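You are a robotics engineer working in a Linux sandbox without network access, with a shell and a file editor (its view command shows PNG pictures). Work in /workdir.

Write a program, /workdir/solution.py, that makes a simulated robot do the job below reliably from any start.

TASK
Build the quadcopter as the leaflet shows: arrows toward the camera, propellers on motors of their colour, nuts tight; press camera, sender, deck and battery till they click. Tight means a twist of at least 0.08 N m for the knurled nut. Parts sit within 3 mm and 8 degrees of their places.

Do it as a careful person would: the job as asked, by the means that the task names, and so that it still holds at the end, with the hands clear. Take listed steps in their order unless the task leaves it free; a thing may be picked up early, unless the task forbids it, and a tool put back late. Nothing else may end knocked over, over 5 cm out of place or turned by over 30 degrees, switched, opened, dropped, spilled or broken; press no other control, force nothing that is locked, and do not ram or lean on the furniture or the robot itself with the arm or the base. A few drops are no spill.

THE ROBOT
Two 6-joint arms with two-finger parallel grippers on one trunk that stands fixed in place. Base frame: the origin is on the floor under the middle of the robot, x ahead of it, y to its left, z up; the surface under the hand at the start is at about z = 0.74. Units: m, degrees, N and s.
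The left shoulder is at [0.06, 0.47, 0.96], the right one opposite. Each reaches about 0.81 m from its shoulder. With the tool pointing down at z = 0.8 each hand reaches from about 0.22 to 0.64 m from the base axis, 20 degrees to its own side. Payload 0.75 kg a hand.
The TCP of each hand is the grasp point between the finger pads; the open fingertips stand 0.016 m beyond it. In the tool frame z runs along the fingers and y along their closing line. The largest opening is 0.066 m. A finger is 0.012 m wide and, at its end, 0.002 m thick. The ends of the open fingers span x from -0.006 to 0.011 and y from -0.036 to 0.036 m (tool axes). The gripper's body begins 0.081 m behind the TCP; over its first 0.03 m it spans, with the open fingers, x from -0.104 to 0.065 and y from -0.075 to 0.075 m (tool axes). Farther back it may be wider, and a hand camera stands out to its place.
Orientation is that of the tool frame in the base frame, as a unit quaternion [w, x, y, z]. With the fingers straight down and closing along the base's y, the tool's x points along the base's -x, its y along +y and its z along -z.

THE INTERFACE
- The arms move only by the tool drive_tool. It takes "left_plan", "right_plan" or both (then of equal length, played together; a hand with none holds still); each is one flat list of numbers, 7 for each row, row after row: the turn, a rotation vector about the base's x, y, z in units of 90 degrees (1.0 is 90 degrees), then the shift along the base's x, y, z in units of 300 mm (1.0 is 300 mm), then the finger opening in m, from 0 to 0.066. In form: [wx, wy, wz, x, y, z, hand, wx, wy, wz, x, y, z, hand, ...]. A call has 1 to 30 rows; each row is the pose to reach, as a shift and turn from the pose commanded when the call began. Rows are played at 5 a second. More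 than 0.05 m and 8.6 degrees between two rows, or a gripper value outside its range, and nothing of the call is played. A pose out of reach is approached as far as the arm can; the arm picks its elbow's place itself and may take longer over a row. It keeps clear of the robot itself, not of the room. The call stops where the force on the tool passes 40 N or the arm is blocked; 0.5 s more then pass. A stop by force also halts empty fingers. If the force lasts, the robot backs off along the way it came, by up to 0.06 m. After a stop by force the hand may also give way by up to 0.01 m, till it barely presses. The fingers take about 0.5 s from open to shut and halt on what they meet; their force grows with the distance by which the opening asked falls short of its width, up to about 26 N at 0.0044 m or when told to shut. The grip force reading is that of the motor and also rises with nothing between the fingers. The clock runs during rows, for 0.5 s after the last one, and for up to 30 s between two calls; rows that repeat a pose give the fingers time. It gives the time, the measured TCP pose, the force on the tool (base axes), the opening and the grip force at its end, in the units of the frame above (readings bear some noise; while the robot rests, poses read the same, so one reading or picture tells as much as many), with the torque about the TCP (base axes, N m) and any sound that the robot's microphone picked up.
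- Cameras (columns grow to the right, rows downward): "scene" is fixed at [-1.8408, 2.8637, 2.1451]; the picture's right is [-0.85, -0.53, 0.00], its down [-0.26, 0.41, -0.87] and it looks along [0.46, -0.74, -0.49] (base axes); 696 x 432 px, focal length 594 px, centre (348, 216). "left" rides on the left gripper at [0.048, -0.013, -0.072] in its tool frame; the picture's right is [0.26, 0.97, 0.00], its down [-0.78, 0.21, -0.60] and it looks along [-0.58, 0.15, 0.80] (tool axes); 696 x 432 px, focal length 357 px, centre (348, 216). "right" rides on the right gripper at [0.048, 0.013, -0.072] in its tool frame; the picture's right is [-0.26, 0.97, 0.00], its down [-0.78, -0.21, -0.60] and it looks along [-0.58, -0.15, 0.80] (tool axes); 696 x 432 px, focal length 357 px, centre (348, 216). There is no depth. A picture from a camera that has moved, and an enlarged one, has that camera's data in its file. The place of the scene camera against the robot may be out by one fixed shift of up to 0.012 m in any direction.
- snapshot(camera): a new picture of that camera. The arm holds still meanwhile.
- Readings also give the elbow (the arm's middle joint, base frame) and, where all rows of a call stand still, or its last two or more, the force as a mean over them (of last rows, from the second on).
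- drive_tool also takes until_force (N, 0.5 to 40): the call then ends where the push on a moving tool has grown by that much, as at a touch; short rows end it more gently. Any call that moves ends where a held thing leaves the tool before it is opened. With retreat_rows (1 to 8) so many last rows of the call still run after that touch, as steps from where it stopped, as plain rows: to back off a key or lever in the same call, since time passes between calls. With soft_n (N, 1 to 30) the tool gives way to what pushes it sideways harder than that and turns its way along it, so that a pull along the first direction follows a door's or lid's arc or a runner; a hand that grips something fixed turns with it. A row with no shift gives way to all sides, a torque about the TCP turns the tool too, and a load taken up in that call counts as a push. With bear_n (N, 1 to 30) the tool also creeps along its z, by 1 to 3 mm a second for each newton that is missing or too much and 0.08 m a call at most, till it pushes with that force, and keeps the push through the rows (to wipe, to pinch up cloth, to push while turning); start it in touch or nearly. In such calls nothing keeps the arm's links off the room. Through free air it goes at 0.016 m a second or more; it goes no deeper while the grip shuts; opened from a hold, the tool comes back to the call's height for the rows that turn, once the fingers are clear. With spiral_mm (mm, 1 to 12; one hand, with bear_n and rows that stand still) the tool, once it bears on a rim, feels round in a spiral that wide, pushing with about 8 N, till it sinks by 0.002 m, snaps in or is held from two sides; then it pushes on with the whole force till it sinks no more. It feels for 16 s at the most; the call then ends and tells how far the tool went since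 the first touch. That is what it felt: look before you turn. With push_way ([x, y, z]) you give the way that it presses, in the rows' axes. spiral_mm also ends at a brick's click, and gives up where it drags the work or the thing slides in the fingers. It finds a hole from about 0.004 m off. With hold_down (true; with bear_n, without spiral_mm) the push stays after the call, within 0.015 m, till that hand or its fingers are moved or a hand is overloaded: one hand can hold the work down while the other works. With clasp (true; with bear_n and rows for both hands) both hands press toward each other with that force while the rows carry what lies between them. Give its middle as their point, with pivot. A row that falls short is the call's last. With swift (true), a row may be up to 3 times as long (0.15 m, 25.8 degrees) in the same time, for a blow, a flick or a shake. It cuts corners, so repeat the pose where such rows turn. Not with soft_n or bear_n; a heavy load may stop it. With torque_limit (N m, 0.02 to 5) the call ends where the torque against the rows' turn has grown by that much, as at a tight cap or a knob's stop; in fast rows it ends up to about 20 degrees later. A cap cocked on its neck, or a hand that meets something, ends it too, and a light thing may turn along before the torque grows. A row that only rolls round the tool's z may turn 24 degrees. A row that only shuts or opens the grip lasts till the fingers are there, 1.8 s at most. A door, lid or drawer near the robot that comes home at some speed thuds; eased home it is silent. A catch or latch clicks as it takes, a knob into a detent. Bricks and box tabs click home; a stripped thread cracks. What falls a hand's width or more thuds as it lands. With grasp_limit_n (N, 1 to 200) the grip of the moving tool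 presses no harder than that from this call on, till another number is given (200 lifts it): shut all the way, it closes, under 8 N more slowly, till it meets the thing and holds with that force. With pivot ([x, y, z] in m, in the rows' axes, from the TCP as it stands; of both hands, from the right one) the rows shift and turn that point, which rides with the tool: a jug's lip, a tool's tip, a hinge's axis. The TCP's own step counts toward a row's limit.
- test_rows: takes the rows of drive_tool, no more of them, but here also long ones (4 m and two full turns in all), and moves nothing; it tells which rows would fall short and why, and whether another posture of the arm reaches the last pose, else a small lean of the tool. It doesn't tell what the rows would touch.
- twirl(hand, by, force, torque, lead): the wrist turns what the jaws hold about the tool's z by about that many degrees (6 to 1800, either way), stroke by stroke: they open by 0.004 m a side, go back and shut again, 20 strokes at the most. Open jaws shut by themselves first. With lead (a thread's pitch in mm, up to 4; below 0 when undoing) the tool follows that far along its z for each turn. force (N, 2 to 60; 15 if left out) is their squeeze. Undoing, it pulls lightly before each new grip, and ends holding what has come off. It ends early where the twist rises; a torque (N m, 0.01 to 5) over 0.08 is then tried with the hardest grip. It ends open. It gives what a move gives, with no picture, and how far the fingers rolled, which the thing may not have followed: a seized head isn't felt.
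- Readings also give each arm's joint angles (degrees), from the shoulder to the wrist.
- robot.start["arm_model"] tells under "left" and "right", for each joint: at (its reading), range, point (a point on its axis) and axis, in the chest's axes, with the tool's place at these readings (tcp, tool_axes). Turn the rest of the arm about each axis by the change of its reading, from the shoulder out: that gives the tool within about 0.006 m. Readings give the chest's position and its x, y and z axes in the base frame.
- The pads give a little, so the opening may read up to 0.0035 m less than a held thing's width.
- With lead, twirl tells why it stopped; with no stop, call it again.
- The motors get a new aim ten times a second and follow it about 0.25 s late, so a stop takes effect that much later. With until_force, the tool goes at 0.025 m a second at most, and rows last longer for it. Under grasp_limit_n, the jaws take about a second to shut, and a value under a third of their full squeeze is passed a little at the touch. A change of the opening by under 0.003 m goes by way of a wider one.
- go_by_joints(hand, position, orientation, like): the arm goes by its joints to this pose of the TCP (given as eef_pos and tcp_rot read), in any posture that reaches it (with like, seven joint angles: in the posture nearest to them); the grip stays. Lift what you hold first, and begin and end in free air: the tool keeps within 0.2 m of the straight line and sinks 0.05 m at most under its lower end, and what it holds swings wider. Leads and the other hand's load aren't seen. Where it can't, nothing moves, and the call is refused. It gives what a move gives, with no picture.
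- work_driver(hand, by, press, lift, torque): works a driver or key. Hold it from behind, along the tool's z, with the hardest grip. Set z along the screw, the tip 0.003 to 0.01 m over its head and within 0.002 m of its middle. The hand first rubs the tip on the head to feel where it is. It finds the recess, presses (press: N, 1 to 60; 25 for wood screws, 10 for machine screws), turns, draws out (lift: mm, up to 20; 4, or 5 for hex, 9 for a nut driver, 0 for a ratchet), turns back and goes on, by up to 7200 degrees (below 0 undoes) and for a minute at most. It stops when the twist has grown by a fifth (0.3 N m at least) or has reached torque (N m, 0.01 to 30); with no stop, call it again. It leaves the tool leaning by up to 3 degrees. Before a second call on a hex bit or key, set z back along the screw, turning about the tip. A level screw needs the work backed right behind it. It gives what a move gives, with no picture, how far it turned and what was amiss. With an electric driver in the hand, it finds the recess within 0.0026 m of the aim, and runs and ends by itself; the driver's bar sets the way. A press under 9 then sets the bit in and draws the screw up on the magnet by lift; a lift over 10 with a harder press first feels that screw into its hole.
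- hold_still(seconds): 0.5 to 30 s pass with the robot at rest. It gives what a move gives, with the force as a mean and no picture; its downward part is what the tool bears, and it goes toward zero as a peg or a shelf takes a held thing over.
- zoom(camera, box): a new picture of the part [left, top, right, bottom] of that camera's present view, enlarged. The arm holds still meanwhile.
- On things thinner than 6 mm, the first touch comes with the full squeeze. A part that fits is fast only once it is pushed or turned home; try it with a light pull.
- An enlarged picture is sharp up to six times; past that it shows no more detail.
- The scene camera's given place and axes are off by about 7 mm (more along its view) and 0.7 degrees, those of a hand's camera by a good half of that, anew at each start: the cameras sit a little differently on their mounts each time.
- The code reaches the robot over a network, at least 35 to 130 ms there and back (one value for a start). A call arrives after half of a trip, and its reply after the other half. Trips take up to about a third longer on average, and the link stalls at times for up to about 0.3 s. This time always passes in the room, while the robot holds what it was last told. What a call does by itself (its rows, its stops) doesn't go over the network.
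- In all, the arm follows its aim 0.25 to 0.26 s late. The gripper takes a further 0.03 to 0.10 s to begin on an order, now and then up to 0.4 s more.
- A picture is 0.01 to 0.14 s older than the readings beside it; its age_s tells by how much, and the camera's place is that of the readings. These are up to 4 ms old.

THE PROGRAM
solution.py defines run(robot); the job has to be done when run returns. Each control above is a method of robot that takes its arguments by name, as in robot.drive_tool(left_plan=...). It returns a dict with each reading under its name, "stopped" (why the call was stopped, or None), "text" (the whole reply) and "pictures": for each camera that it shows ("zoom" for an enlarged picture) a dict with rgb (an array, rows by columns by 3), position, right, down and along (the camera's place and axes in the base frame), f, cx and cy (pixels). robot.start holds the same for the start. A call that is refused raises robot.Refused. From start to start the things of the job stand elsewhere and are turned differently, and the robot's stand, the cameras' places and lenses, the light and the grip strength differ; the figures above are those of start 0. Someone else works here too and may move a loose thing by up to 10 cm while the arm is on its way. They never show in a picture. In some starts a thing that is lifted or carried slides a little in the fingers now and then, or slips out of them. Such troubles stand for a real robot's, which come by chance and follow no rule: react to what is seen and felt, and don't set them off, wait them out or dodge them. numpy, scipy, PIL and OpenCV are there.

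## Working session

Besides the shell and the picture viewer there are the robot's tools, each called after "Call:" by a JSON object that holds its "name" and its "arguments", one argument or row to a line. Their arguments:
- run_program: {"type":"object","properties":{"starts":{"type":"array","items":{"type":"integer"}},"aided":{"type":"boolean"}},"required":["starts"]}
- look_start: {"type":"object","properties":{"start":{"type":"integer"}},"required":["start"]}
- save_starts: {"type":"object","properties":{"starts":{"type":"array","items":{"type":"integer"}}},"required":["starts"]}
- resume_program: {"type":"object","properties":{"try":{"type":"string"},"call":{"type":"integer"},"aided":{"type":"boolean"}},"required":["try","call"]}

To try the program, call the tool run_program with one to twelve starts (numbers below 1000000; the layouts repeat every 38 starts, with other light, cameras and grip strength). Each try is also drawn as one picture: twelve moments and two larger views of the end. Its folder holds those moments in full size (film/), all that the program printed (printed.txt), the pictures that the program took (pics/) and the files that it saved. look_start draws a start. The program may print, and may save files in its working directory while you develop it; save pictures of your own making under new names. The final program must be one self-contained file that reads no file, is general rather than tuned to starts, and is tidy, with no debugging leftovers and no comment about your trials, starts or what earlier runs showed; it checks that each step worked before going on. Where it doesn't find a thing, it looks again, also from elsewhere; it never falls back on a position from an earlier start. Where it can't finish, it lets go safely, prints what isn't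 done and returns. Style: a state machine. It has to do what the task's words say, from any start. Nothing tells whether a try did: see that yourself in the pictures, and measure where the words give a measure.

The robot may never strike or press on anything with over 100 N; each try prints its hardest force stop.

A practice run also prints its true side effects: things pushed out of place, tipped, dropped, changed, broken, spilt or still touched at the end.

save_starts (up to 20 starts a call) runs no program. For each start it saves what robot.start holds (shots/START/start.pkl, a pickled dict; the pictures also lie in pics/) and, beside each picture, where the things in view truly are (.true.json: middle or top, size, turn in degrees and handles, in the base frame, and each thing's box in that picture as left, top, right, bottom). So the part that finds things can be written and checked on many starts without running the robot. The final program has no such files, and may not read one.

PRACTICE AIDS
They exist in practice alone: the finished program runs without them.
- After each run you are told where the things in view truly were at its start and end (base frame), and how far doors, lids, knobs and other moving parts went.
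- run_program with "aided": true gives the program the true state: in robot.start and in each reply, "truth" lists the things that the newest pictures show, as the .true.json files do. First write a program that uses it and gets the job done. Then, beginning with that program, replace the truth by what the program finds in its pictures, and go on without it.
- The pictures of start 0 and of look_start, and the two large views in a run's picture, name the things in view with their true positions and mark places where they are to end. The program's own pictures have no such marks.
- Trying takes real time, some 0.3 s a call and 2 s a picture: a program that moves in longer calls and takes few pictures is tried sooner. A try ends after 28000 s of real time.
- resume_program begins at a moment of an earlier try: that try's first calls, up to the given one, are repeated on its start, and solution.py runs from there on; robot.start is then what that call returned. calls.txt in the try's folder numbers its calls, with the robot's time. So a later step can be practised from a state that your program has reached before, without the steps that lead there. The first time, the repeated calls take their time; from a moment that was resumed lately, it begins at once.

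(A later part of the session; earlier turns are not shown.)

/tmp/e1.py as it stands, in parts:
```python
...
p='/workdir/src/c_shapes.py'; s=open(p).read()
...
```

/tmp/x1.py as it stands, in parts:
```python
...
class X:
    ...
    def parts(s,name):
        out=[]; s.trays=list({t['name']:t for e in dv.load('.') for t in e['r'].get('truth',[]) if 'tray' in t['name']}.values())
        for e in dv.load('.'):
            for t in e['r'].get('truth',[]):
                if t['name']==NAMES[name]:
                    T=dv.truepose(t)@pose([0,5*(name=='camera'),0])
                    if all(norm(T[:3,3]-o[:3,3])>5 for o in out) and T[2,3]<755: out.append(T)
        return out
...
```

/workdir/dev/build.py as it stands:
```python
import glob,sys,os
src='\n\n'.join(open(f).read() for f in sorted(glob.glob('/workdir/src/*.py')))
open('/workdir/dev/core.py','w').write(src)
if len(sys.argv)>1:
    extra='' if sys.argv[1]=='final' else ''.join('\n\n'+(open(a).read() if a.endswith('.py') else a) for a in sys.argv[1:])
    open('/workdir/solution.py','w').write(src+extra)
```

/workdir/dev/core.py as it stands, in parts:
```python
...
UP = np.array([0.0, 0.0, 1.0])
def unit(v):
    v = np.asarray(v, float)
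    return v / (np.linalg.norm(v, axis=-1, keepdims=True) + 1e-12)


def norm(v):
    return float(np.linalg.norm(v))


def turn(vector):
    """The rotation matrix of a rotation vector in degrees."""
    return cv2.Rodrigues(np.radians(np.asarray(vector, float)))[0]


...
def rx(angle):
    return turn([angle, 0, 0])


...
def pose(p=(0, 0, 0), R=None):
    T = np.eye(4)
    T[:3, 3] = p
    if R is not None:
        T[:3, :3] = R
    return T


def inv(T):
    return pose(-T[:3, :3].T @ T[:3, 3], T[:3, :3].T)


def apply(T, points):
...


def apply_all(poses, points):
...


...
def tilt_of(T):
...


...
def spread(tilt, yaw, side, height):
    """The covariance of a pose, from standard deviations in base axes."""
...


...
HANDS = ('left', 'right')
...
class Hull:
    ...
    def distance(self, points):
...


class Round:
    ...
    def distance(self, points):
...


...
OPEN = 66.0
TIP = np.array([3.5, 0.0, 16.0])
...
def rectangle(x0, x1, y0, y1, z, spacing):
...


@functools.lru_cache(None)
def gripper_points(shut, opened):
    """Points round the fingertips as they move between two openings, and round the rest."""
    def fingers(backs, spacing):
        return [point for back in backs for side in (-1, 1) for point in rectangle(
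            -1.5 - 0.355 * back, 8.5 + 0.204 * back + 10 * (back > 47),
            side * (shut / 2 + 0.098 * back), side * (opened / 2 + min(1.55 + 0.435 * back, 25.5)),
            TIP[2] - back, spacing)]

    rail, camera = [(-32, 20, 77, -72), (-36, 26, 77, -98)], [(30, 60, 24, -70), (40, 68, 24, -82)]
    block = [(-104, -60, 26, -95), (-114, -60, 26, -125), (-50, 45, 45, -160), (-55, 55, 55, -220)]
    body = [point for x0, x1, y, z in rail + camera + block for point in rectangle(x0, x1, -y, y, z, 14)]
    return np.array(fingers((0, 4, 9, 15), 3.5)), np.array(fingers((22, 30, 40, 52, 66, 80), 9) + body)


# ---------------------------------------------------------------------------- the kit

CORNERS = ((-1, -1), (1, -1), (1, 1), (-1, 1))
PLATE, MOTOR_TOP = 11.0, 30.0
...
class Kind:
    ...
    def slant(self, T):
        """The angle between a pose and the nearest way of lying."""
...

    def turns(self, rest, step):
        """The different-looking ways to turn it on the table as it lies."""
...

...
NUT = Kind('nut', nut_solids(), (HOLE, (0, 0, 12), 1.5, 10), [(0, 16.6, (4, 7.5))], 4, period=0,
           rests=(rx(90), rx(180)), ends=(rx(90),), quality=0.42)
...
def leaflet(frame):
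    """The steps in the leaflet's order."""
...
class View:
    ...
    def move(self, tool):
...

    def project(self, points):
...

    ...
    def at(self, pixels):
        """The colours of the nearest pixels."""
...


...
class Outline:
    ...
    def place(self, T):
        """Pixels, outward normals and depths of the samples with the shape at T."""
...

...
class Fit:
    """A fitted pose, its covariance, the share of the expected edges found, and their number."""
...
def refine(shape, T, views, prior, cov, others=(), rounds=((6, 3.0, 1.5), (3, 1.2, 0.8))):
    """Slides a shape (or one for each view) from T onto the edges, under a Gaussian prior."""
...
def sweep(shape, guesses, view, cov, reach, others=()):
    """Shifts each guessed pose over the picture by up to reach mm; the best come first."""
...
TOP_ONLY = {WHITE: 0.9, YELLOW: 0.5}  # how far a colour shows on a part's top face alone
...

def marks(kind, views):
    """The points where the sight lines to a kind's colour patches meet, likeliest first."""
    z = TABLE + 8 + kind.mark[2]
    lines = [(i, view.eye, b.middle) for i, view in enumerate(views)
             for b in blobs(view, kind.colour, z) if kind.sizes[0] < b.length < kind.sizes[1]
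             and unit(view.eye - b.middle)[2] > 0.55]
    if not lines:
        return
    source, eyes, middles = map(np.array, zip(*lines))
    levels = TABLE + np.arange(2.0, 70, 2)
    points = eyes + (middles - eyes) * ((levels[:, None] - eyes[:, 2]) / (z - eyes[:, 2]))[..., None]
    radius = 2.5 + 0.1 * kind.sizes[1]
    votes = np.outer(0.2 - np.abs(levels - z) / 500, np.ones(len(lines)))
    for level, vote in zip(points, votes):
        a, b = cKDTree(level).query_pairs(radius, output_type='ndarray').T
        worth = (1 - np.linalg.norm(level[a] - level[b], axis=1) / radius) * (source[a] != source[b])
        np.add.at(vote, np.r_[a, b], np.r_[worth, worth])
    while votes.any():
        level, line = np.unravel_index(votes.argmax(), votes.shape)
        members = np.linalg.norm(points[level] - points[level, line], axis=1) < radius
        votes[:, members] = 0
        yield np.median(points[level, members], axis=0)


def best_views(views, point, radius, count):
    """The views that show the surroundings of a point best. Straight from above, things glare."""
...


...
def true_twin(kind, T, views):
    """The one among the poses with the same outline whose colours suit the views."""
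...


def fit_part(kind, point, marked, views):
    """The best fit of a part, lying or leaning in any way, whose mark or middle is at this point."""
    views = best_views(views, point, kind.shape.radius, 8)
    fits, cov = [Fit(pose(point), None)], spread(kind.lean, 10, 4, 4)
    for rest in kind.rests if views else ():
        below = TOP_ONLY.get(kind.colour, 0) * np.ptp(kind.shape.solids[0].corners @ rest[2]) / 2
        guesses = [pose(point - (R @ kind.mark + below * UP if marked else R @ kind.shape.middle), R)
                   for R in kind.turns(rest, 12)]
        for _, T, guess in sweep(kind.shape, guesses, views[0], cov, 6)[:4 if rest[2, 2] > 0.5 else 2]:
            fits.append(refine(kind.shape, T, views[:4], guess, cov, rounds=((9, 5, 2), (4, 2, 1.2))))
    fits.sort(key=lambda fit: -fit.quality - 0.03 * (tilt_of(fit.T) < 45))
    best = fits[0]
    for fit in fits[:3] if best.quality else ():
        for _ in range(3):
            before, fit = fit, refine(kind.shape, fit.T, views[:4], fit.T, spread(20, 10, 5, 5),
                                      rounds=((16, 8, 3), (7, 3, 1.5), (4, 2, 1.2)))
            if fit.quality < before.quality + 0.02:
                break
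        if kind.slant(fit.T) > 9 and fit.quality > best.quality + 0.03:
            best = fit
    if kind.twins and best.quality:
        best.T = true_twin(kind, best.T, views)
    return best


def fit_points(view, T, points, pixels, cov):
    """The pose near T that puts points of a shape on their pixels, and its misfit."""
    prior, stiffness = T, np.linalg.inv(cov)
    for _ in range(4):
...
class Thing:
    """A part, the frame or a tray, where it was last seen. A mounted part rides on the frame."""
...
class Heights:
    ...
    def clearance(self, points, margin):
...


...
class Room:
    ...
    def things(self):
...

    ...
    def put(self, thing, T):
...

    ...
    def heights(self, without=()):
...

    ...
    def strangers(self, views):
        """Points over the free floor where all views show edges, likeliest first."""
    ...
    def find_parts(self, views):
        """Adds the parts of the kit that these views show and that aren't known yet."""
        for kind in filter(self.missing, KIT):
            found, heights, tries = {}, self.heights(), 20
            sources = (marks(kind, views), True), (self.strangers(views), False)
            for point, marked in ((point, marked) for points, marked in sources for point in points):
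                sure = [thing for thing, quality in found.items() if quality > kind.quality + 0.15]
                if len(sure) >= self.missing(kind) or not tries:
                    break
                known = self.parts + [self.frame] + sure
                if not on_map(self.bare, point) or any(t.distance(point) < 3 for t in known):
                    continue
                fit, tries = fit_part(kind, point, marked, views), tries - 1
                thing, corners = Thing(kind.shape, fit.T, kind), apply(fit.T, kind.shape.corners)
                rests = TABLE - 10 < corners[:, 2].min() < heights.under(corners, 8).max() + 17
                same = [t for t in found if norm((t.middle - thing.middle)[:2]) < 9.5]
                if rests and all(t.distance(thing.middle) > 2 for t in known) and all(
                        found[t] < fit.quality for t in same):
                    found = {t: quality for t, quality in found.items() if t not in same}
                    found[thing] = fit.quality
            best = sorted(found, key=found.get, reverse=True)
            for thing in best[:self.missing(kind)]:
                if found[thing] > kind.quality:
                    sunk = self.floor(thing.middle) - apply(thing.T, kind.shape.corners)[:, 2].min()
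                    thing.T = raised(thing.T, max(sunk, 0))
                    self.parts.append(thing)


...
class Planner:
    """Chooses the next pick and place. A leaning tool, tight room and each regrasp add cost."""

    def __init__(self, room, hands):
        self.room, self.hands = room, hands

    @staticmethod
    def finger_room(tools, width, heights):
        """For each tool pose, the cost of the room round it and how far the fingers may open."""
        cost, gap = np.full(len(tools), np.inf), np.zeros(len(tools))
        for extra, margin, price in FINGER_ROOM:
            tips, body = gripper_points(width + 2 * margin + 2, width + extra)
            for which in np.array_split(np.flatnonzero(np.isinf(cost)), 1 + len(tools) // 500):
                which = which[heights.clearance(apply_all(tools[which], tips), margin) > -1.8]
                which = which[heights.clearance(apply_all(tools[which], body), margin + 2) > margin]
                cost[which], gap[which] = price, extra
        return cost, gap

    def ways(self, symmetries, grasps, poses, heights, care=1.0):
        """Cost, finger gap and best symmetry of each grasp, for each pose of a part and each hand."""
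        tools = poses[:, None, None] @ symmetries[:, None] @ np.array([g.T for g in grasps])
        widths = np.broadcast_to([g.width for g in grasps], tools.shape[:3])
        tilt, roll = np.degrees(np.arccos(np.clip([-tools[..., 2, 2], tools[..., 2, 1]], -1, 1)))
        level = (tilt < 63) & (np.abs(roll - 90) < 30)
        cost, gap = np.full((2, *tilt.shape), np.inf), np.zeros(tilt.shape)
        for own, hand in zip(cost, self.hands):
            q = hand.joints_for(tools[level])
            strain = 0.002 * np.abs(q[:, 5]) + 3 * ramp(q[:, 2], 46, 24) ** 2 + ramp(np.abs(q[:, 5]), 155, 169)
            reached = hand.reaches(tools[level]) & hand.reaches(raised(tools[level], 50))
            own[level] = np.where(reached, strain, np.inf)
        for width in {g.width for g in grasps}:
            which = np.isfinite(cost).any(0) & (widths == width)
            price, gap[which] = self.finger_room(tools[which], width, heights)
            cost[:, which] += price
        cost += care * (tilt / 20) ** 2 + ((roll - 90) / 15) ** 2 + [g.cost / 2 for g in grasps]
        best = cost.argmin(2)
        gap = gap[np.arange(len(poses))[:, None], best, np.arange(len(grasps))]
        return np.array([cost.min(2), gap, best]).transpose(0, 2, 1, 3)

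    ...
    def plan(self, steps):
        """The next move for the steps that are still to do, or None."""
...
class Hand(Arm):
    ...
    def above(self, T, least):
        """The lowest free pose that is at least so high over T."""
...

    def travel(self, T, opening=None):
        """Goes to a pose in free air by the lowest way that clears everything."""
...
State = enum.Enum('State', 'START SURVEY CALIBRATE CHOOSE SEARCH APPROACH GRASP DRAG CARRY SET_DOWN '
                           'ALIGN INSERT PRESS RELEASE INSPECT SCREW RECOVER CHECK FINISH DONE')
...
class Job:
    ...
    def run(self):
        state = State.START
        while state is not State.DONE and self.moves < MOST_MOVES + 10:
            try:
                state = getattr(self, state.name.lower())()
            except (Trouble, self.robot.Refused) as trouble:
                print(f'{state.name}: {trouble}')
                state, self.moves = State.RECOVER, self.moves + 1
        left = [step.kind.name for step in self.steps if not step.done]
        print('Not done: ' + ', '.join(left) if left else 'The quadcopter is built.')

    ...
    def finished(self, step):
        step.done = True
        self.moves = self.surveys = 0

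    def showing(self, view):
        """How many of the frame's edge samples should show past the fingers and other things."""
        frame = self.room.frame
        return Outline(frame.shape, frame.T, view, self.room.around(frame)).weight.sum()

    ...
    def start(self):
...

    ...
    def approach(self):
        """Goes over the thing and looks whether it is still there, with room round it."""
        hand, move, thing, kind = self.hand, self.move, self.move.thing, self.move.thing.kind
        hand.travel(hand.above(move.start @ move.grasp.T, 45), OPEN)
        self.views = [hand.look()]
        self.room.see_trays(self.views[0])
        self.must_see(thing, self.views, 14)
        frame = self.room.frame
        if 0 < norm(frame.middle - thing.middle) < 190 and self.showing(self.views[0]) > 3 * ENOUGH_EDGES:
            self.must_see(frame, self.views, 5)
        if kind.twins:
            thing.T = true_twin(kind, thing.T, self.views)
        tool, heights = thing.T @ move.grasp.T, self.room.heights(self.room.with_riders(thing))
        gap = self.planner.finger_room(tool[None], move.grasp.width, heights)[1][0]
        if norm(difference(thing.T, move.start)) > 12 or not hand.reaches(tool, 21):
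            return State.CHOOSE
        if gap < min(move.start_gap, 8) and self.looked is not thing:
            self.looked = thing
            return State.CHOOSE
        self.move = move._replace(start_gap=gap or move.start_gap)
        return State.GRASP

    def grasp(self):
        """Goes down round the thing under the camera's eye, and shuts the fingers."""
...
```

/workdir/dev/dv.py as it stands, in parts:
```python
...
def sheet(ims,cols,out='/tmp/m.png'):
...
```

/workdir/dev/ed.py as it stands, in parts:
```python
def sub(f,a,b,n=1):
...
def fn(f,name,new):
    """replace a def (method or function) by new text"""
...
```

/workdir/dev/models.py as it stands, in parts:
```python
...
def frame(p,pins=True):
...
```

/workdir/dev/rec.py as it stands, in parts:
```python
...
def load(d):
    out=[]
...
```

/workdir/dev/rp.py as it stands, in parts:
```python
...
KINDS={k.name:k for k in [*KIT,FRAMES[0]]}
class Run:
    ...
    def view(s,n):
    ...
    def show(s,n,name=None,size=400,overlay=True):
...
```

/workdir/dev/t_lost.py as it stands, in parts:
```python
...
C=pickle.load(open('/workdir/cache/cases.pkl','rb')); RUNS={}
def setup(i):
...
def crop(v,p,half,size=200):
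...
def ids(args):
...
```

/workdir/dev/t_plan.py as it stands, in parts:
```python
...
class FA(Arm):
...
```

```bash
cd /workdir/dev; python - <<'E'
from ed import *
fn('f_','fit_part','''
def fit_part(kind, point, marked, views):
    """The best fit of a part, lying or leaning in any way, whose mark or middle is at this point."""
    def starts(turns, count):
        below = TOP_ONLY.get(kind.colour, 0) * np.ptp(kind.shape.solids[0].corners @ turns[0][2]) / 2
        guesses = [pose(point - (R @ kind.mark + below * UP if marked else R @ kind.shape.middle), R)
                   for R in turns]
        return sweep(kind.shape, guesses, views[0], cov, 6)[:count] if views else []

    views, cov = best_views(views, point, kind.shape.radius, 8), spread(kind.lean, 10, 4, 4)
    fits = [refine(kind.shape, T, views[:4], guess, cov, rounds=((9, 5, 2), (4, 2, 1.2)))
            for rest in kind.rests for _, T, guess in starts(kind.turns(rest, 12), 4 if rest[2, 2] > 0.5 else 2)]
    best = max(fits, key=lambda fit: fit.quality + 0.03 * (tilt_of(fit.T) < 45), default=Fit(pose(point), cov))
    leaning = [best.T]
    if 0.1 < best.quality < 0.3:
        leaning += [T for _, T, _ in starts([R @ turn(35 * axis) for R in kind.turns(np.eye(3), 12)
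                                             for axis in np.r_[np.eye(2, 3), -np.eye(2, 3)]], 2)]
    for T in leaning:
        for _ in range(2):
            fit = refine(kind.shape, T, views[:4], T, spread(20, 10, 5, 5),
                         rounds=((16, 8, 3), (7, 3, 1.5), (4, 2, 1.2)))
            T = fit.T
        if kind.slant(T) > 9 and fit.quality > max(best.quality + 0.03, kind.quality + 0.12):
            best = fit
    if kind.twins and best.quality:
        best.T = true_twin(kind, best.T, views)
    return best
''')
sub('f_','''def marks(kind, views):
    """The points where the sight lines to a kind's colour patches meet, likeliest first."""
''','''def marks(kind, views, known):
    """The points where the sight lines to a kind's colour patches meet, likeliest first."""
    taken = np.reshape([apply(thing.T, middle) for thing in known for solid, middle
                        in zip(thing.shape.solids, thing.shape.middles) if solid.material == kind.colour], (-1, 3))
''')
sub('f_',"and unit(view.eye - b.middle)[2] > 0.55]","""and unit(view.eye - b.middle)[2] > 0.55
             and (np.linalg.norm(np.cross(taken - view.eye, unit(b.middle - view.eye)), axis=1) > 5).all()]""")
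sub('h_',"(marks(kind, views), True)","(marks(kind, views, self.things()), True)")
sub('h_',"t.distance(thing.middle) > 2 for","t.distance(thing.middle) > 0.5 for")
E
python build.py; (python t_det.py $(seq 0 2 37) > /tmp/a.txt 2>&1 & time python t_det.py $(seq 1 2 37) > /tmp/b.txt 2>&1; wait); head -30 /tmp/a.txt /tmp/b.txt
```

```text
Still running in the background as job /tmp/bash_jobs.1000/652f7839d2ce (pid 7278).
```

```bash
cd /workdir/dev; head -30 /tmp/a.txt /tmp/b.txt; ls -lt ../cache/room*.pkl | head -5; free -m | head -2; ps aux | grep t_det | head -3 | cut -c1-100
```

```text
==> /tmp/a.txt <==

==> /tmp/b.txt <==
-rw-r--r-- 1 agent agent 2314429 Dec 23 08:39 ../cache/room20.pkl
-rw-r--r-- 1 agent agent 2314429 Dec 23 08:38 ../cache/room18.pkl
-rw-r--r-- 1 agent agent 2314429 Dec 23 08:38 ../cache/room17.pkl
-rw-r--r-- 1 agent agent 2314429 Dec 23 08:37 ../cache/room15.pkl
-rw-r--r-- 1 agent agent 2314429 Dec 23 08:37 ../cache/room16.pkl
               total        used        free      shared  buff/cache   available
Mem:            3984         637        2907          13         696        3347
agent     7310  0.0  0.0   4320  2688 ?        S    08:39   0:00 grep t_det
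```

```bash
cd /workdir/dev; cat > t_flip.py <<'E'
from rp import *
rows=[]
for d in ['020_start1','021_start0','021_start23','021_start5','021_start7','022_start0','022_start5','022_start8','022_start9','022_start11','022_start12','022_start13','022_start15']:
    r=Run(d); L={e['n']:e for e in r.log}
    for f in r.fits:
        if f['fit']=='nut' and f['tag'] in('approach','grasp') and abs(f['T'][2,2])>.9 and f['q']>.25 and (f['tag']=='approach' or len(f['views'])>1):
            n=f['views'][0]; mid=apply(f['T'],NUT.shape.middle); t=[t for t in L[n]['r'].get('truth',[]) if t['name']=='knurled nut' and norm(np.array(t['centre'])*1e3-mid)<16]
            if not t: continue
            V=[r.view(k) for k in f['views']]; out=[]
            for R in (np.eye(3),rx(180)):
                T=pose(mid,R)@pose(-NUT.shape.middle); out.append(refine(NUT.shape,T,V,T,spread(.5,5,3,0.7),rounds=((6,3,1.5),(3,1.2,.8))))
            rows.append((t[0].get('tilt',0),f['tag'],d,n,round(out[0].quality,2),round(out[1].quality,2),round(out[0].support),round(out[1].support),round(180-tilt_of(V[0].tool))))
pickle.dump(rows,open('/tmp/rows.pkl','wb'))
for tag in('approach','grasp'):
    up=sorted([x for x in rows if x[0]<45 and x[1]==tag],key=lambda x:x[4]-x[5]); print(tag,len(up))
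    for x in up[:5]+[x for x in rows if x[0]>135 and x[1]==tag][:9]: print(x)
E
python t_flip.py 2>&1 | head -40
```

```text
approach 35
(0, 'approach', '021_start7', 789, np.float64(0.36), np.float64(0.37), 36, 36, 20)
(0, 'approach', '020_start1', 1069, np.float64(0.83), np.float64(0.81), 84, 83, 40)
(0, 'approach', '022_start8', 67, np.float64(0.64), np.float64(0.53), 66, 65, 45)
(0, 'approach', '022_start0', 137, np.float64(0.54), np.float64(0.42), 55, 53, 45)
(0, 'approach', '020_start1', 986, np.float64(0.68), np.float64(0.51), 73, 69, 5)
(180, 'approach', '020_start1', 854, np.float64(0.51), np.float64(0.61), 53, 88, 15)
(180, 'approach', '020_start1', 912, np.float64(0.62), np.float64(0.68), 66, 97, 1)
(180, 'approach', '022_start0', 218, np.float64(0.46), np.float64(0.64), 33, 50, 48)
(180, 'approach', '022_start5', 154, np.float64(0.41), np.float64(0.69), 40, 98, 45)
(180, 'approach', '022_start8', 145, np.float64(0.51), np.float64(0.56), 40, 52, 44)
grasp 39
(0, 'grasp', '021_start7', 791, np.float64(0.29), np.float64(0.29), 55, 56, 20)
(0, 'grasp', '020_start1', 1071, np.float64(0.79), np.float64(0.78), 158, 156, 40)
(0, 'grasp', '020_start1', 1076, np.float64(0.73), np.float64(0.7), 135, 136, 41)
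(0, 'grasp', '022_start15', 190, np.float64(0.37), np.float64(0.28), 77, 79, 10)
(0, 'grasp', '022_start15', 281, np.float64(0.5), np.float64(0.4), 103, 113, 0)
(180, 'grasp', '020_start1', 856, np.float64(0.63), np.float64(0.6), 129, 171, 14)
(180, 'grasp', '020_start1', 858, np.float64(0.61), np.float64(0.55), 125, 158, 14)
(180, 'grasp', '020_start1', 887, np.float64(0.57), np.float64(0.62), 118, 167, 10)
(180, 'grasp', '020_start1', 891, np.float64(0.41), np.float64(0.51), 84, 140, 11)
(180, 'grasp', '020_start1', 914, np.float64(0.61), np.float64(0.7), 125, 198, 1)
(180, 'grasp', '022_start0', 220, np.float64(0.46), np.float64(0.53), 81, 122, 48)
(180, 'grasp', '022_start5', 156, np.float64(0.54), np.float64(0.67), 108, 196, 45)
(180, 'grasp', '022_start8', 147, np.float64(0.44), np.float64(0.55), 78, 134, 44)
```

```bash
cd /workdir/dev; python - <<'E'
import pickle
rows=pickle.load(open('/tmp/rows.pkl','rb'))
print(sorted(round(x[7]/x[6],2) for x in rows if x[0]<45 and x[1]=='approach')[-6:])
E
head -30 /tmp/a.txt /tmp/b.txt; cat fs.py sm.py | head -60
```

```text
[0.85, 0.95, 0.96, 0.98, 0.99, 1.0]
==> /tmp/a.txt <==

==> /tmp/b.txt <==
"""fs.py run: harness summary"""
import sys,re,glob
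for d in sorted(glob.glob('/workdir/runs/'+sys.argv[1]+'_*')):
    o=[]; n=0
    L=open(d+'/out.txt').read()
    if 'RIGHTING' not in L: continue
    for l in L.split('\n'):
        if l[:1]=='#': n=l.split()[0]
        elif l.startswith('MOVE'): m=re.match(r'MOVE (.*) (left|right) cost (\S+) tilt (\S+) (\S+)',l); o.append(f'{m[2][0]}{m[4]}/{m[5]}')
        elif l.startswith('FOUND'): m=re.findall(r'\[([-\d., ]+)\]',l); o.append(f"F{n}({'none' if '[]' in l else m[1].replace(' ','').replace('.0','')})")
        elif l and l[0]!=' ': o.append(re.sub(r'the |where it was| ?\.0','',l[:60])+('\n  ' if l.startswith('END') else ''))
    print(d[-10:],' '.join(o))
"""sm.py run_dir... [-v]: one line per move; without -v only the unusual ones"""
import sys,re,glob
v='-v' in sys.argv
for a in [x for x in sys.argv[1:] if x[0]!='-']:
  for d in sorted(glob.glob('/workdir/runs/'+a+('' if 'start' in a else '_*'))):
    L=open(d+'/out.txt').read().split('\n'); out=[]; cur=None; last=None
    def new(t,n):
        global cur
        cur=dict(t=t,n=n,ins=0,notes=[],last='',snap=''); out.append(cur)
    new('begin',0); n=0; t=0
    for l in L:
        m=re.match(r'#(\d+) (\w+) (\d+)s',l)
        if m:
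            n=int(m[1]); t=m[3]; last=m[2]
            if m[2] in('screw','check','finish'): new(m[2],n)
            elif m[2] in('search','drag','push') or m[2]=='survey' and n>10: cur['notes'].append(f'{m[2]}#{n}')
        elif l.startswith('MOVE'):
            m=re.match(r'MOVE (.*) (left|right) cost (\S+) tilt (\S+) (\S+) gaps (\S+) (\S+) .* (\w+)$',l)
            new(f'{m[1]} {m[2][0]} {m[8]} t{m[4]}/{m[5]} g{float(m[6]):.0f}/{float(m[7]):.0f}',n)
        elif 'MISFIT' in l: cur['ins']+=1; cur['last']=re.sub(r'\s+',' ',re.search(r'\[.*?\]',l)[0])
        elif l.startswith('   sounds'): cur['snap']=l.split('F')[0][9:].strip()
        elif l.startswith('   NOTE'): cur['last']+=l[7:]
        elif l.startswith('   ') and 'File' not in l or not l: pass
        else: cur['notes'].append(re.sub(r'the |where it was','',l[:80])+f'#{n}')
    print('==',d[14:],f'{n} calls {t}s moves {len(out)}')
    key=lambda c:(c['t'][:8],re.sub(r'[#\d.]+','',str(c['notes']))); prev=[]
    for c in out:
        prev.append(key(c))
        if c['notes'] and prev.count(key(c))>2: continue
        if v or c['notes'] or c['ins']>13: print(f" #{c['n']} {c['t']}",f"n{c['ins']}" if c['ins'] else '',c['last'],c['snap'],' | '.join(c['notes']))
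```

```bash
cd /workdir/dev; head -30 /tmp/a.txt /tmp/b.txt; python fs.py 022 2>&1 | cut -c1-420 | head -30
```

```text
==> /tmp/a.txt <==
36 19 ['nut']

==> /tmp/b.txt <==
25 19 ['nut', 'nut', 'nut', 'nut']
022_start0 l51/50 INSPECT: flight board is not  F#95(0,-0,-1) RIGHTING flight board l45/56 l42/59 INSPECT: flight board is not  F#127(0,0,1) END flight board [0, 0, 1]
   r45/45 F#157(none) l15/0 l45/45 F#209(-0,0,1) RIGHTING nut l48/42 l47/45 END nut [0, -0, 1]
   l30/60 F#281(none) r45/45 GRASP: fingers did not get round battery r46/45 F#321(-1,-0,-0) RIGHTING battery r45/45 r1/0 l45/45 END battery [0, -0, 1]
  
022_start1 l39/40 INSPECT: power board is not  F#95(-0,-0.1,1) RIGHTING power board l39/62 GRASP: power board is not  F#113(-0,-0.1,1) END power board [-0, -0.1, 1]
   l0/0 l45/45 l42/48 F#164(-0,-1,-0) l0/0 l33/57 l30/60 F#216(-1,0,-0) RIGHTING camera l45/45 APPROACH: camera is not  F#227(-1,0,-0) l45/45 l44/45 GRASP: fingers did not get round camera l44/45 GRASP: fingers did not get round camera l44/45 GRASP: fingers did not get round camera l44/45 GRASP: fingers did not get round camera END camera [0, -1, 0]
   l45/45 F#315(none) l0/0 r44/45 F#363(0,0,-1) RIGHTING battery r45/45 r36/55 END battery [0, 0, 1]
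  
022_start2 l29/49 APPROACH: deck is not  F#76(-0,0,1) l1/0 l0/0 l1/0 RIGHTING deck END deck [-0, 0, 1]
   r36/54 F#165(none) l39/51 l42/48 F#199(-1,0,-0) RIGHTING camera l48/42 l42/48 GRASP: camera is not  F#222(-1,0,-0) l48/42 r44/45 END camera [0, 0, 1]
   l45/45 GRASP: fingers shut to 0 mm on standoff l45/45 APPROACH: standoff is not  F#296(-0,1,0) l0/0 F#325(-0,1,-0) RIGHTING standoff r45/45 END standoff [-0, -0, 1]
  
022_start5 r45/45 F#95(none) r0/0 l45/45 l42/48 F#144(-0,0,1) RIGHTING nut r45/45 r0/0 r45/45 END nut [0, -0, 1]
   l2/0 l1/0 r1/0 r0/0 RIGHTING deck END deck [-0, 0, 1]
   l48/53 INSPECT: flight board is not  F#303(-0,-0,-1) RIGHTING flight board l38/62 APPROACH: flight board is not  F#316(-0,0,-1) l38/62 APPROACH: flight board is not  F#329(-0,0,-1) l38/62 APPROACH: flight board is not  F#342(0,0,-1) l41/59 APPROACH: flight board is not  F#355(0,-0,-1) l38/62 APPROACH: flight board is not  F#368(0,-0,-1) l38/62 APPROACH: flight board is not  F#381(-0,0,-1) END flight board [-0, 0, 
  
022_start8 r45/45 F#85(none) l0/0 l45/45 F#134(0,-0,1) RIGHTING nut l44/45 r40/50 END nut [-0, -0, 1]
   l39/40 INSPECT: power board is not  F#207(-0,-0,-1) RIGHTING power board l47/53 GRASP: fingers did not get round power board l48/53 GRASP: fingers did not get round power board l48/53 l39/62 INSPECT: power board is not  F#270(0,-0,-1) r39/62 INSPECT: power board is not  F#301(0,0,1) END power board [0, 0, 1]
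   r33/57 F#330(-1,0,-0) RIGHTING sender r45/45 APPROACH: sender is not  F#341(-1,-0,-0) r46/45 APPROACH: sender is not  F#352(-1,-0,-0) r45/45 APPROACH: sender is not  F#363(-1,-0,-0) r46/45 APPROACH: sender is not  F#374(-1,-0,-0) r45/45 APPROACH: sender is not  F#385(-1,-0,-0) r46/45 APPROACH: sender is not  F#396(-1,-0,-0) END sender [-1, -0, -0]
  
```

```bash
cd /workdir/dev; python - <<'E' 2>&1 | head -70
from t_lost import *
for d in ['022_start0','022_start1','022_start2','022_start5','022_start8']:
    r=Run(d); L={e['n']:e for e in r.log}; I=[i for i,c in enumerate(C) if c['run']==r.d]; RUNS[r.d]=r
    for f in r.fits:
        if f['tag']=='grasp' and f['reach']==3 and f['cov'][3,3]>50:
            n=f['views'][0]; e=r.V[n]; T=e['tool']; tilt=180-tilt_of(T); F=np.array(L[n-1]['r'][e['hand']+'_contact_force']); tq=np.array(L[n-1]['r'][e['hand']+'_wrist_torque'])
            if tilt<41: continue
            i=min(I,key=lambda i:abs(C[i]['n']-n)); c=C[i]; vs=c['views']; c['views']=[]; _,room,_,s=setup(i); c['views']=vs
            H=room.heights([p for p in room.parts if norm(p.T[:3,3]-f['T'][:3,3])<25]); tips,body=gripper_points(round(e['width']),round(e['width']))
            cl=lambda P:round(float(H.clearance(apply(T,P),0)))
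            low='cam' if T[2,0]<0 else 'blk'
            if low=='blk' or abs(F).max()>5: print(d[9:],n,f['fit'][:7],low,round(tilt),'F',F.round(),'tq(tool)',(T[:3,:3].T@tq).round(2).tolist(),'tips',cl(tips),'body',cl(body),'box',cl(rectangle(-104,-60,-26,26,-81,10)),cl(rectangle(-104,65,-75,75,-81,10)))
E
```

```text
0 80 flight  cam 51 F [-6.  4.  2.] tq(tool) [-0.14, -0.03, 0.04] tips 3 body 13 box 118 25
0 112 flight  blk 42 F [-3.  4. 11.] tq(tool) [0.2, -0.02, -0.03] tips 1 body 12 box 5 -93
0 143 nut blk 45 F [-3. -2.  2.] tq(tool) [-0.02, 0.13, 0.04] tips 2 body 3 box -7 -7
0 195 nut blk 45 F [-1.  1.  2.] tq(tool) [-0.1, 0.05, 0.06] tips 2 body 5 box -2 -3
0 224 nut cam 47 F [ 2. -0.  6.] tq(tool) [-0.08, 0.14, 0.12] tips 0 body 6 box 112 25
0 297 battery cam 45 F [ 7.  5. -3.] tq(tool) [-0.13, 0.01, -0.01] tips 30 body 41 box 147 53
0 335 battery blk 43 F [ 2.  1. -3.] tq(tool) [-0.03, -0.0, 0.0] tips 8 body 8 box 12 9
0 378 battery blk 46 F [ 2. -3. -1.] tq(tool) [-0.05, -0.02, 0.01] tips 44 body 32 box 38 27
1 150 camera blk 42 F [-4.  2.  2.] tq(tool) [-0.06, -0.01, -0.03] tips 4 body 15 box 2 -3
1 259 camera blk 44 F [-3.  5. 20.] tq(tool) [0.12, -2.7, 0.42] tips 14 body 17 box 6 4
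1 261 camera blk 44 F [ 0.  2. 20.] tq(tool) [-0.0, -2.94, 0.41] tips 14 body 16 box 6 6
1 269 camera blk 44 F [-2.  5. 21.] tq(tool) [0.17, -2.91, 0.42] tips 14 body 16 box 6 6
1 271 camera blk 43 F [ 1.  2. 21.] tq(tool) [0.05, -3.18, 0.42] tips 13 body 16 box 6 6
1 279 camera blk 44 F [-2.  4. 21.] tq(tool) [0.11, -2.89, 0.4] tips 13 body 16 box 6 3
1 281 camera blk 43 F [-0.  5. 22.] tq(tool) [-0.03, -3.26, 0.39] tips 12 body 16 box 6 3
1 289 camera blk 43 F [-2.  5. 20.] tq(tool) [0.21, -2.87, 0.4] tips 13 body 16 box 6 3
1 291 camera blk 43 F [-2.  5. 22.] tq(tool) [-0.07, -3.29, 0.45] tips 13 body 16 box 6 3
1 349 battery blk 45 F [0. 0. 1.] tq(tool) [-0.11, -0.0, 0.01] tips 28 body 35 box 25 24
2 185 camera blk 42 F [-6.  7.  2.] tq(tool) [0.09, -0.11, 0.0] tips 3 body 1 box 5 0
2 219 camera blk 42 F [-4.  4.  2.] tq(tool) [-0.13, 0.04, 0.03] tips 2 body 1 box -10 -4
2 262 camera cam 45 F [-4. -5.  2.] tq(tool) [-0.14, 0.02, -0.04] tips 1 body 10 box 118 20
5 130 nut blk 42 F [-3.  8.  3.] tq(tool) [0.14, -0.02, -0.02] tips 3 body 14 box 6 6
5 160 nut cam 44 F [-2. -3.  7.] tq(tool) [0.26, -0.02, -0.08] tips 0 body 13 box 118 31
5 288 flight  blk 47 F [-7.  6.  2.] tq(tool) [-0.06, 0.03, -0.02] tips 4 body 8 box -1 -1
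8 71 nut blk 45 F [-4. -2.  5.] tq(tool) [-0.04, 0.14, 0.01] tips 1 body 8 box -2 -32
8 120 nut blk 45 F [ 0. -0.  1.] tq(tool) [0.03, -0.04, 0.0] tips 3 body 8 box -6 -13
8 151 nut cam 44 F [ 3. -5.  3.] tq(tool) [0.08, -0.04, 0.08] tips 2 body 14 box 119 16
8 222 power b cam 47 F [-0.  3. 12.] tq(tool) [0.12, 0.05, 0.07] tips 1 body 12 box 117 18
8 226 power b cam 48 F [ 0.  0. 12.] tq(tool) [-0.11, 0.06, 0.15] tips 1 body 11 box 117 17
8 239 power b cam 48 F [ 1. -1. 11.] tq(tool) [-0.24, -0.03, 0.19] tips 2 body 12 box 118 15
8 243 power b cam 48 F [-2.  1. 16.] tq(tool) [-0.29, -0.14, 0.18] tips 1 body 11 box 117 14
```

```bash
cd /workdir/dev; python - <<'E' 2>&1 | head -70
from t_lost import *
ims=[]
c,room,V,s=setup(10); r=RUNS[c['run']]; T=r.V[261]['tool']; P=apply(T,[(-104,y,-95) for y in(-26,-13,0,13,26)]); print(apply(inv(room.trays[0].T),P).round())
for v in best_views(V,P[2],30,2):
    px=v.project(P)[0]
    for p in px: cv2.circle(v.rgb,(int(p[0]),int(p[1])),1,(255,0,0),-1)
    ims.append(crop(v,P[2],80,330))
r=Run('022_start8')
ims+= [r.show(226,'power',330,False),r.show(243,'power',330)]
f=r.at(226)[0]; print(apply(inv(pickle.load(open(C[78]['file'],'rb'))['trays'][0]),apply(r.V[226]['tool'],[[3.5,r.V[226]['width']/2*k,16] for k in(-1,1)])).round())
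sheet(ims,4)
E
```

```text
[[  55. -133.   28.]
 [  62. -122.   28.]
 [  69. -111.   28.]
 [  76. -100.   27.]
 [  82.  -89.   27.]]
[[ -45.  -58.    9.]
 [ -75. -105.    9.]]
```

View /tmp/m.png

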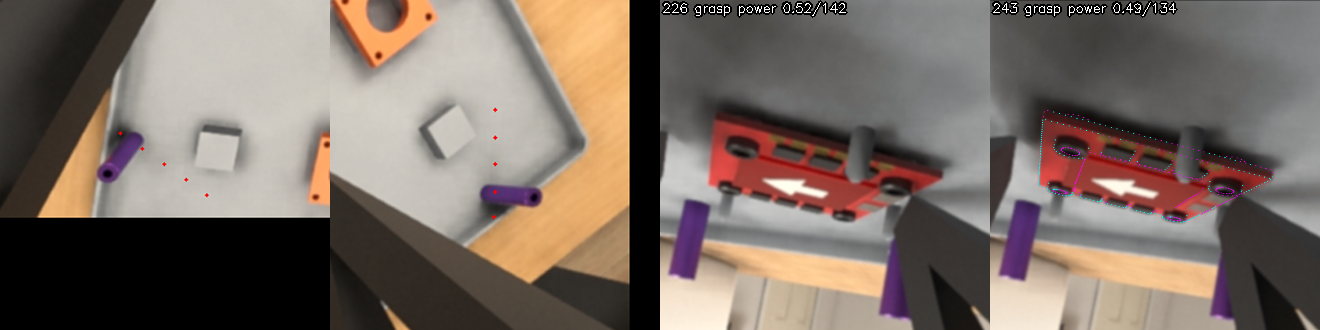

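```bash
cd /workdir/dev
python - <<'E'
from ed import *
fn('c_','rectangle','''
def rectangle(x0, x1, y0, y1, z, spacing, filled=False):
    xs, ys = (np.linspace(a, b, 2 + int(abs(b - a) / spacing)) for a, b in ((x0, x1), (y0, y1)))
    return [(x, y, z) for x in xs for y in ys if filled or x in xs[[0, -1]] or y in ys[[0, -1]]]
''')
fn('c_','gripper_points','''
def gripper_points(shut, opened):
    """Points round the fingertips and the fingers as they move between two openings, and round the body."""
    def fingers(backs, spacing):
        return np.array([point for back in backs for side in (-1, 1) for point in rectangle(
            -1.5 - 0.355 * back, 8.5 + 0.204 * back + 10 * (back > 47),
            side * (shut / 2 + 0.098 * back), side * (opened / 2 + min(1.55 + 0.435 * back, 25.5)),
            TIP[2] - back, spacing)])

    rail = [(-32, 20, 77, -72), (-34, 23, 77, -85), (-36, 26, 77, -98)]
    camera = [(30, 60, 24, -70), (40, 68, 24, -82)]
    block = [(-104, -60, 26, -95), (-109, -60, 26, -110), (-114, -60, 26, -125), (-90, -60, 26, -140),
             (-50, 45, 45, -160), (-55, 55, 55, -220)]
    body = [point for part in (rail, camera, block) for level, (x0, x1, y, z) in enumerate(part)
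            for point in rectangle(x0, x1, -y, y, z, 14, level == 0)]
    return fingers((0, 4, 9, 15), 3.5), fingers((22, 30, 40, 52, 66, 80), 9), np.array(body)
''')
sub('i_',"tips, body = gripper_points","tips, fingers, body = gripper_points")
sub('i_',"""                which = which[heights.clearance(apply_all(tools[which], tips), margin) > -1.8]
                which = which[heights.clearance(apply_all(tools[which], body), margin + 2) > margin]
""","""                for points, aside, over in ((tips, 0, -1.8), (fingers, 2, margin), (body, 7, margin)):
                    which = which[heights.clearance(apply_all(tools[which], points), margin + aside) > over]
""")
sub('i_',"self.room, self.hands = room, hands\n","self.room, self.hands, self.failures = room, hands, []\n")
sub('i_',"""        best = cost.argmin(2)
""","""        for T in self.failures:
            cost += 6 * (np.linalg.norm((tools - T) * [30, 30, 30, 1], axis=(3, 4)) < 25)
        best = cost.argmin(2)
""")
sub('i_','''"""Chooses the next pick and place. A leaning tool, tight room and each regrasp add cost."""''','''"""Chooses the next pick and place.

    A leaning tool, tight room, each regrasp and a tool pose that has failed before add cost.
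    """''')
sub('k_',"        self.moves = self.surveys = 0\n","        self.moves, self.surveys, self.planner.failures = 0, 0, []\n")
sub('k_',"""                state, self.moves = State.RECOVER, self.moves + 1
""","""                self.note_failure(state)
                state = State.RECOVER
""")
sub('k_',"""    def showing(self""","""    def note_failure(self, state):
        self.moves += 1
        if state in (State.APPROACH, State.GRASP):
            self.planner.failures.append(self.move.start @ self.move.grasp.T)
        elif state in (State.INSERT, State.PRESS) and self.hand.tries > 1:
            self.planner.failures.append(self.move.goal @ self.move.grasp.T)

    def showing(self""")
sub('k_',"hand.travel(hand.above(move.start @ move.grasp.T, 45), OPEN)","hand.travel(hand.above(move.start @ move.grasp.T @ pose(-25 * UP), 20), OPEN)")
sub('k_',"""        if kind.twins:
            thing.T = true_twin(kind, thing.T, self.views)
""","""        if kind.twins:
            thing.T = true_twin(kind, thing.T, self.views)
        if kind is NUT and abs(thing.T[2, 2]) > 0.9:
            thing.T = true_side(thing.T, self.views)
""")
sub('f_','''def fit_part(''','''def true_side(T, views):
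    """A standing nut's pose, from a close view. Upside down, it shows the edges of its collar too."""
    poses = sorted([T, T @ pose(NUT.height * UP, rx(180))], key=tilt_of)
    upright, flipped = (refine(NUT.shape, T, views, T, spread(0.5, 5, 3, 0.7)).support for T in poses)
    return poses[int(flipped > 1.15 * upright)]


def fit_part(''')
E
python build.py; cat t_plan.py | head -40
```

```text
from lay import *
K={k.name:k for k in KIT}
class FA(Arm):
    def __init__(s,h): s.hand=h; s.offsets=np.zeros(6); s.load=None
def mkroom(n):
    d=pickle.load(open(f'../cache/room{n}.pkl','rb')); room=Room(); room.ground,room.bare=d['ground'],d['bare']; room.frame=Thing(FRAMES[0].shape,d['F'],FRAMES[0])
    room.trays=[Thing(s,T) for s,T in zip((RIM,RIM,ELECTRONICS_RESTS),d['trays'])]; room.parts=[]
    for k,T in d['parts']:
        th=Thing(K[k].shape,T,K[k]); th.T=raised(T,max(0,room.floor(th.middle)-apply(T,th.shape.corners)[:,2].min())); room.parts.append(th)
    return room
if __name__=='__main__':
  for n in map(int,sys.argv[1:]):
    room=mkroom(n); P=Planner(room,[FA(h) for h in HANDS]); steps=leaflet(FRAMES[0]); out=[]; t0=time.time(); F=room.frame.T
    for it in range(45):
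        todo=[s for s in steps if not s.done]
        if not todo: break
        m=P.plan(todo)
        if not m: out.append('FAIL '+todo[0].kind.name); break
        a,b=(round(180-tilt_of(T@m.grasp.T)) for T in(m.start,m.goal)); nm=m.thing.kind.name[:2]+'~'*m.dragged
        tag=f"{nm}{m.hand.hand[0].upper()}{a}{'/'+str(b) if abs(a-b)>3 else ''}{'!'*(int(m.start_gap<13)+int(m.start_gap<8))}{'?'*(int(m.goal_gap<13)+int(m.goal_gap<8))}"
        room.put(m.thing,m.goal)
        if m.step: m.step.part=m.thing; m.step.done=True; m.thing.seat=m.step.seat; out.append(tag if max(a,b)>15 or '!' in tag or '?' in tag else '.')
        else: out.append(f"[{tag}>{m.goal[0,3]:.0f},{m.goal[1,3]:.0f}]")
    print(n,f"({F[0,3]:.0f},{F[1,3]:.0f})",' '.join(out).replace('. ','.'),f'{time.time()-t0:.0f}s',flush=True)
```

```bash
cd /workdir/dev; cat > t_lp.py <<'E'
"""plan after re-find"""
from t_lost import *
from t_plan import FA
import os
for i in ids(sys.argv[1:]):
    c,room,V,s=setup(i); k=KINDS[c['kind']]; n=len(room.parts); fn=f'/tmp/found{i}.pkl'
    if not os.path.exists(fn): room.find_parts(V); pickle.dump([x.T for x in room.parts[n:] if x.kind is k],open(fn,'wb'))
    Ts=pickle.load(open(fn,'rb'))
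    if not Ts: print(i,'not found'); continue
    part=Thing(k.shape,Ts[0],k); room.parts=[p for p in room.parts[:n] if p.kind is not k and norm(p.middle-room.frame.middle)>150]+[part]
    P=Planner(room,[FA(h) for h in HANDS]); steps=[x for x in leaflet(room.frame.kind) if x.kind is k][:1]; out=[]; t0=time.time()
    for it in range(5):
        m=P.plan(steps)
        if not m: out.append('FAIL'); break
        a,b=(round(180-tilt_of(T@m.grasp.T)) for T in(m.start,m.goal)); roll=np.degrees(np.arcsin((m.start@m.grasp.T)[2,1]))
        out.append(f"{m.thing.kind.name[:2]}{'~'*m.dragged}{m.hand.hand[0].upper()}{a}/{b} r{roll:.0f} g{m.start_gap:.0f} c{m.cost:.0f} {'seat' if m.step else 'spot t%.0f'%tilt_of(m.goal)}"); room.put(m.thing,m.goal)
        if m.step or k.slant(m.goal)>9: break
    print(i,c['kind'],c['truth'][0].get('tilt',0),'|'.join(out),f'{time.time()-t0:.0f}s',flush=True)
E
(python t_lp.py 15 22 27 43 47 56 59 88 92 17 52 97 20 93 > /tmp/a.txt 2>&1 & python t_lp.py 26 19 45 51 89 96 6 69 18 32 41 46 49 > /tmp/b.txt 2>&1; wait); cat /tmp/a.txt /tmp/b.txt | head -40
```

```text
15 blue propeller 149 bl~R21/21 r-21 g13 c30 spot t31 2s
22 green propeller 32 nuR10/10 r0 g8 c5 spot t0|blR1/0 r0 g13 c1 spot t0|gr~R21/21 r-21 g13 c30 spot t33 5s
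27 blue propeller 24 blL39/25 r24 g8 c10 spot t0|blL0/0 r0 g13 c0 seat 3s
43 green propeller 167 grR14/0 r14 g13 c2 seat 1s
47 blue propeller 17 blR18/0 r-18 g13 c2 seat 1s
56 green propeller 180 grR5/5 r-0 g13 c0 seat 1s
59 blue propeller 27 blR28/25 r24 g13 c10 seat 1s
88 blue propeller 90 FAIL 5s
92 green propeller 13 grR10/5 r7 g13 c1 seat 0s
17 spacer 158 spR7/15 r0 g13 c2 seat 1s
52 spacer 39 spL24/15 r-1 g13 c4 seat 1s
97 spacer 0 spL0/0 r-0 g13 c4 spot t0|spR0/0 r0 g13 c0 seat 1s
20 standoff 0 stR0/0 r-0 g13 c0 seat 1s
93 standoff 0 stR5/5 r1 g13 c0 seat 1s
26 flight board 16 flL6/10 r-1 g13 c5 spot t0|flR0/0 r0 g13 c0 seat 2s
19 flight board 5 flR8/10 r-1 g13 c2 seat 1s
45 sender 73 seL32/40 r0 g13 c18 spot t0|seR15/15 r0 g13 c6 seat 5s
51 battery 19 baL43/45 r-7 g13 c10 spot t90|baL45/45 r-0 g13 c15 spot t0|baR0/0 r0 g13 c0 seat 5s
89 battery 39 baR10/50 r2 g13 c11 spot t0|baR0/0 r0 g13 c0 seat 1s
96 standoff 33 stL18/15 r3 g13 c3 seat 1s
6 power board 18 poL8/10 r0 g13 c5 spot t0|poR0/0 r0 g13 c0 seat 2s
69 flight board 160 flL30/50 r1 g13 c9 spot t79 3s
18 sender 93 seL30/60 r-0 g13 c17 spot t0|seR5/5 r0 g13 c2 seat 4s
32 camera 90 FAIL 5s
41 nut 90 nuR18/10 r-15 g8 c22 spot t90|nuR45/45 r-0 g13 c14 spot t0|nuL0/0 r0 g13 c0 seat 5s
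46 standoff 90 stL0/0 r-0 g13 c19 spot t90|stR45/45 r-0 g13 c14 spot t0|stR0/0 r0 g13 c0 seat 7s
49 nut 180 nuR10/10 r0 g13 c2 seat 1s
```

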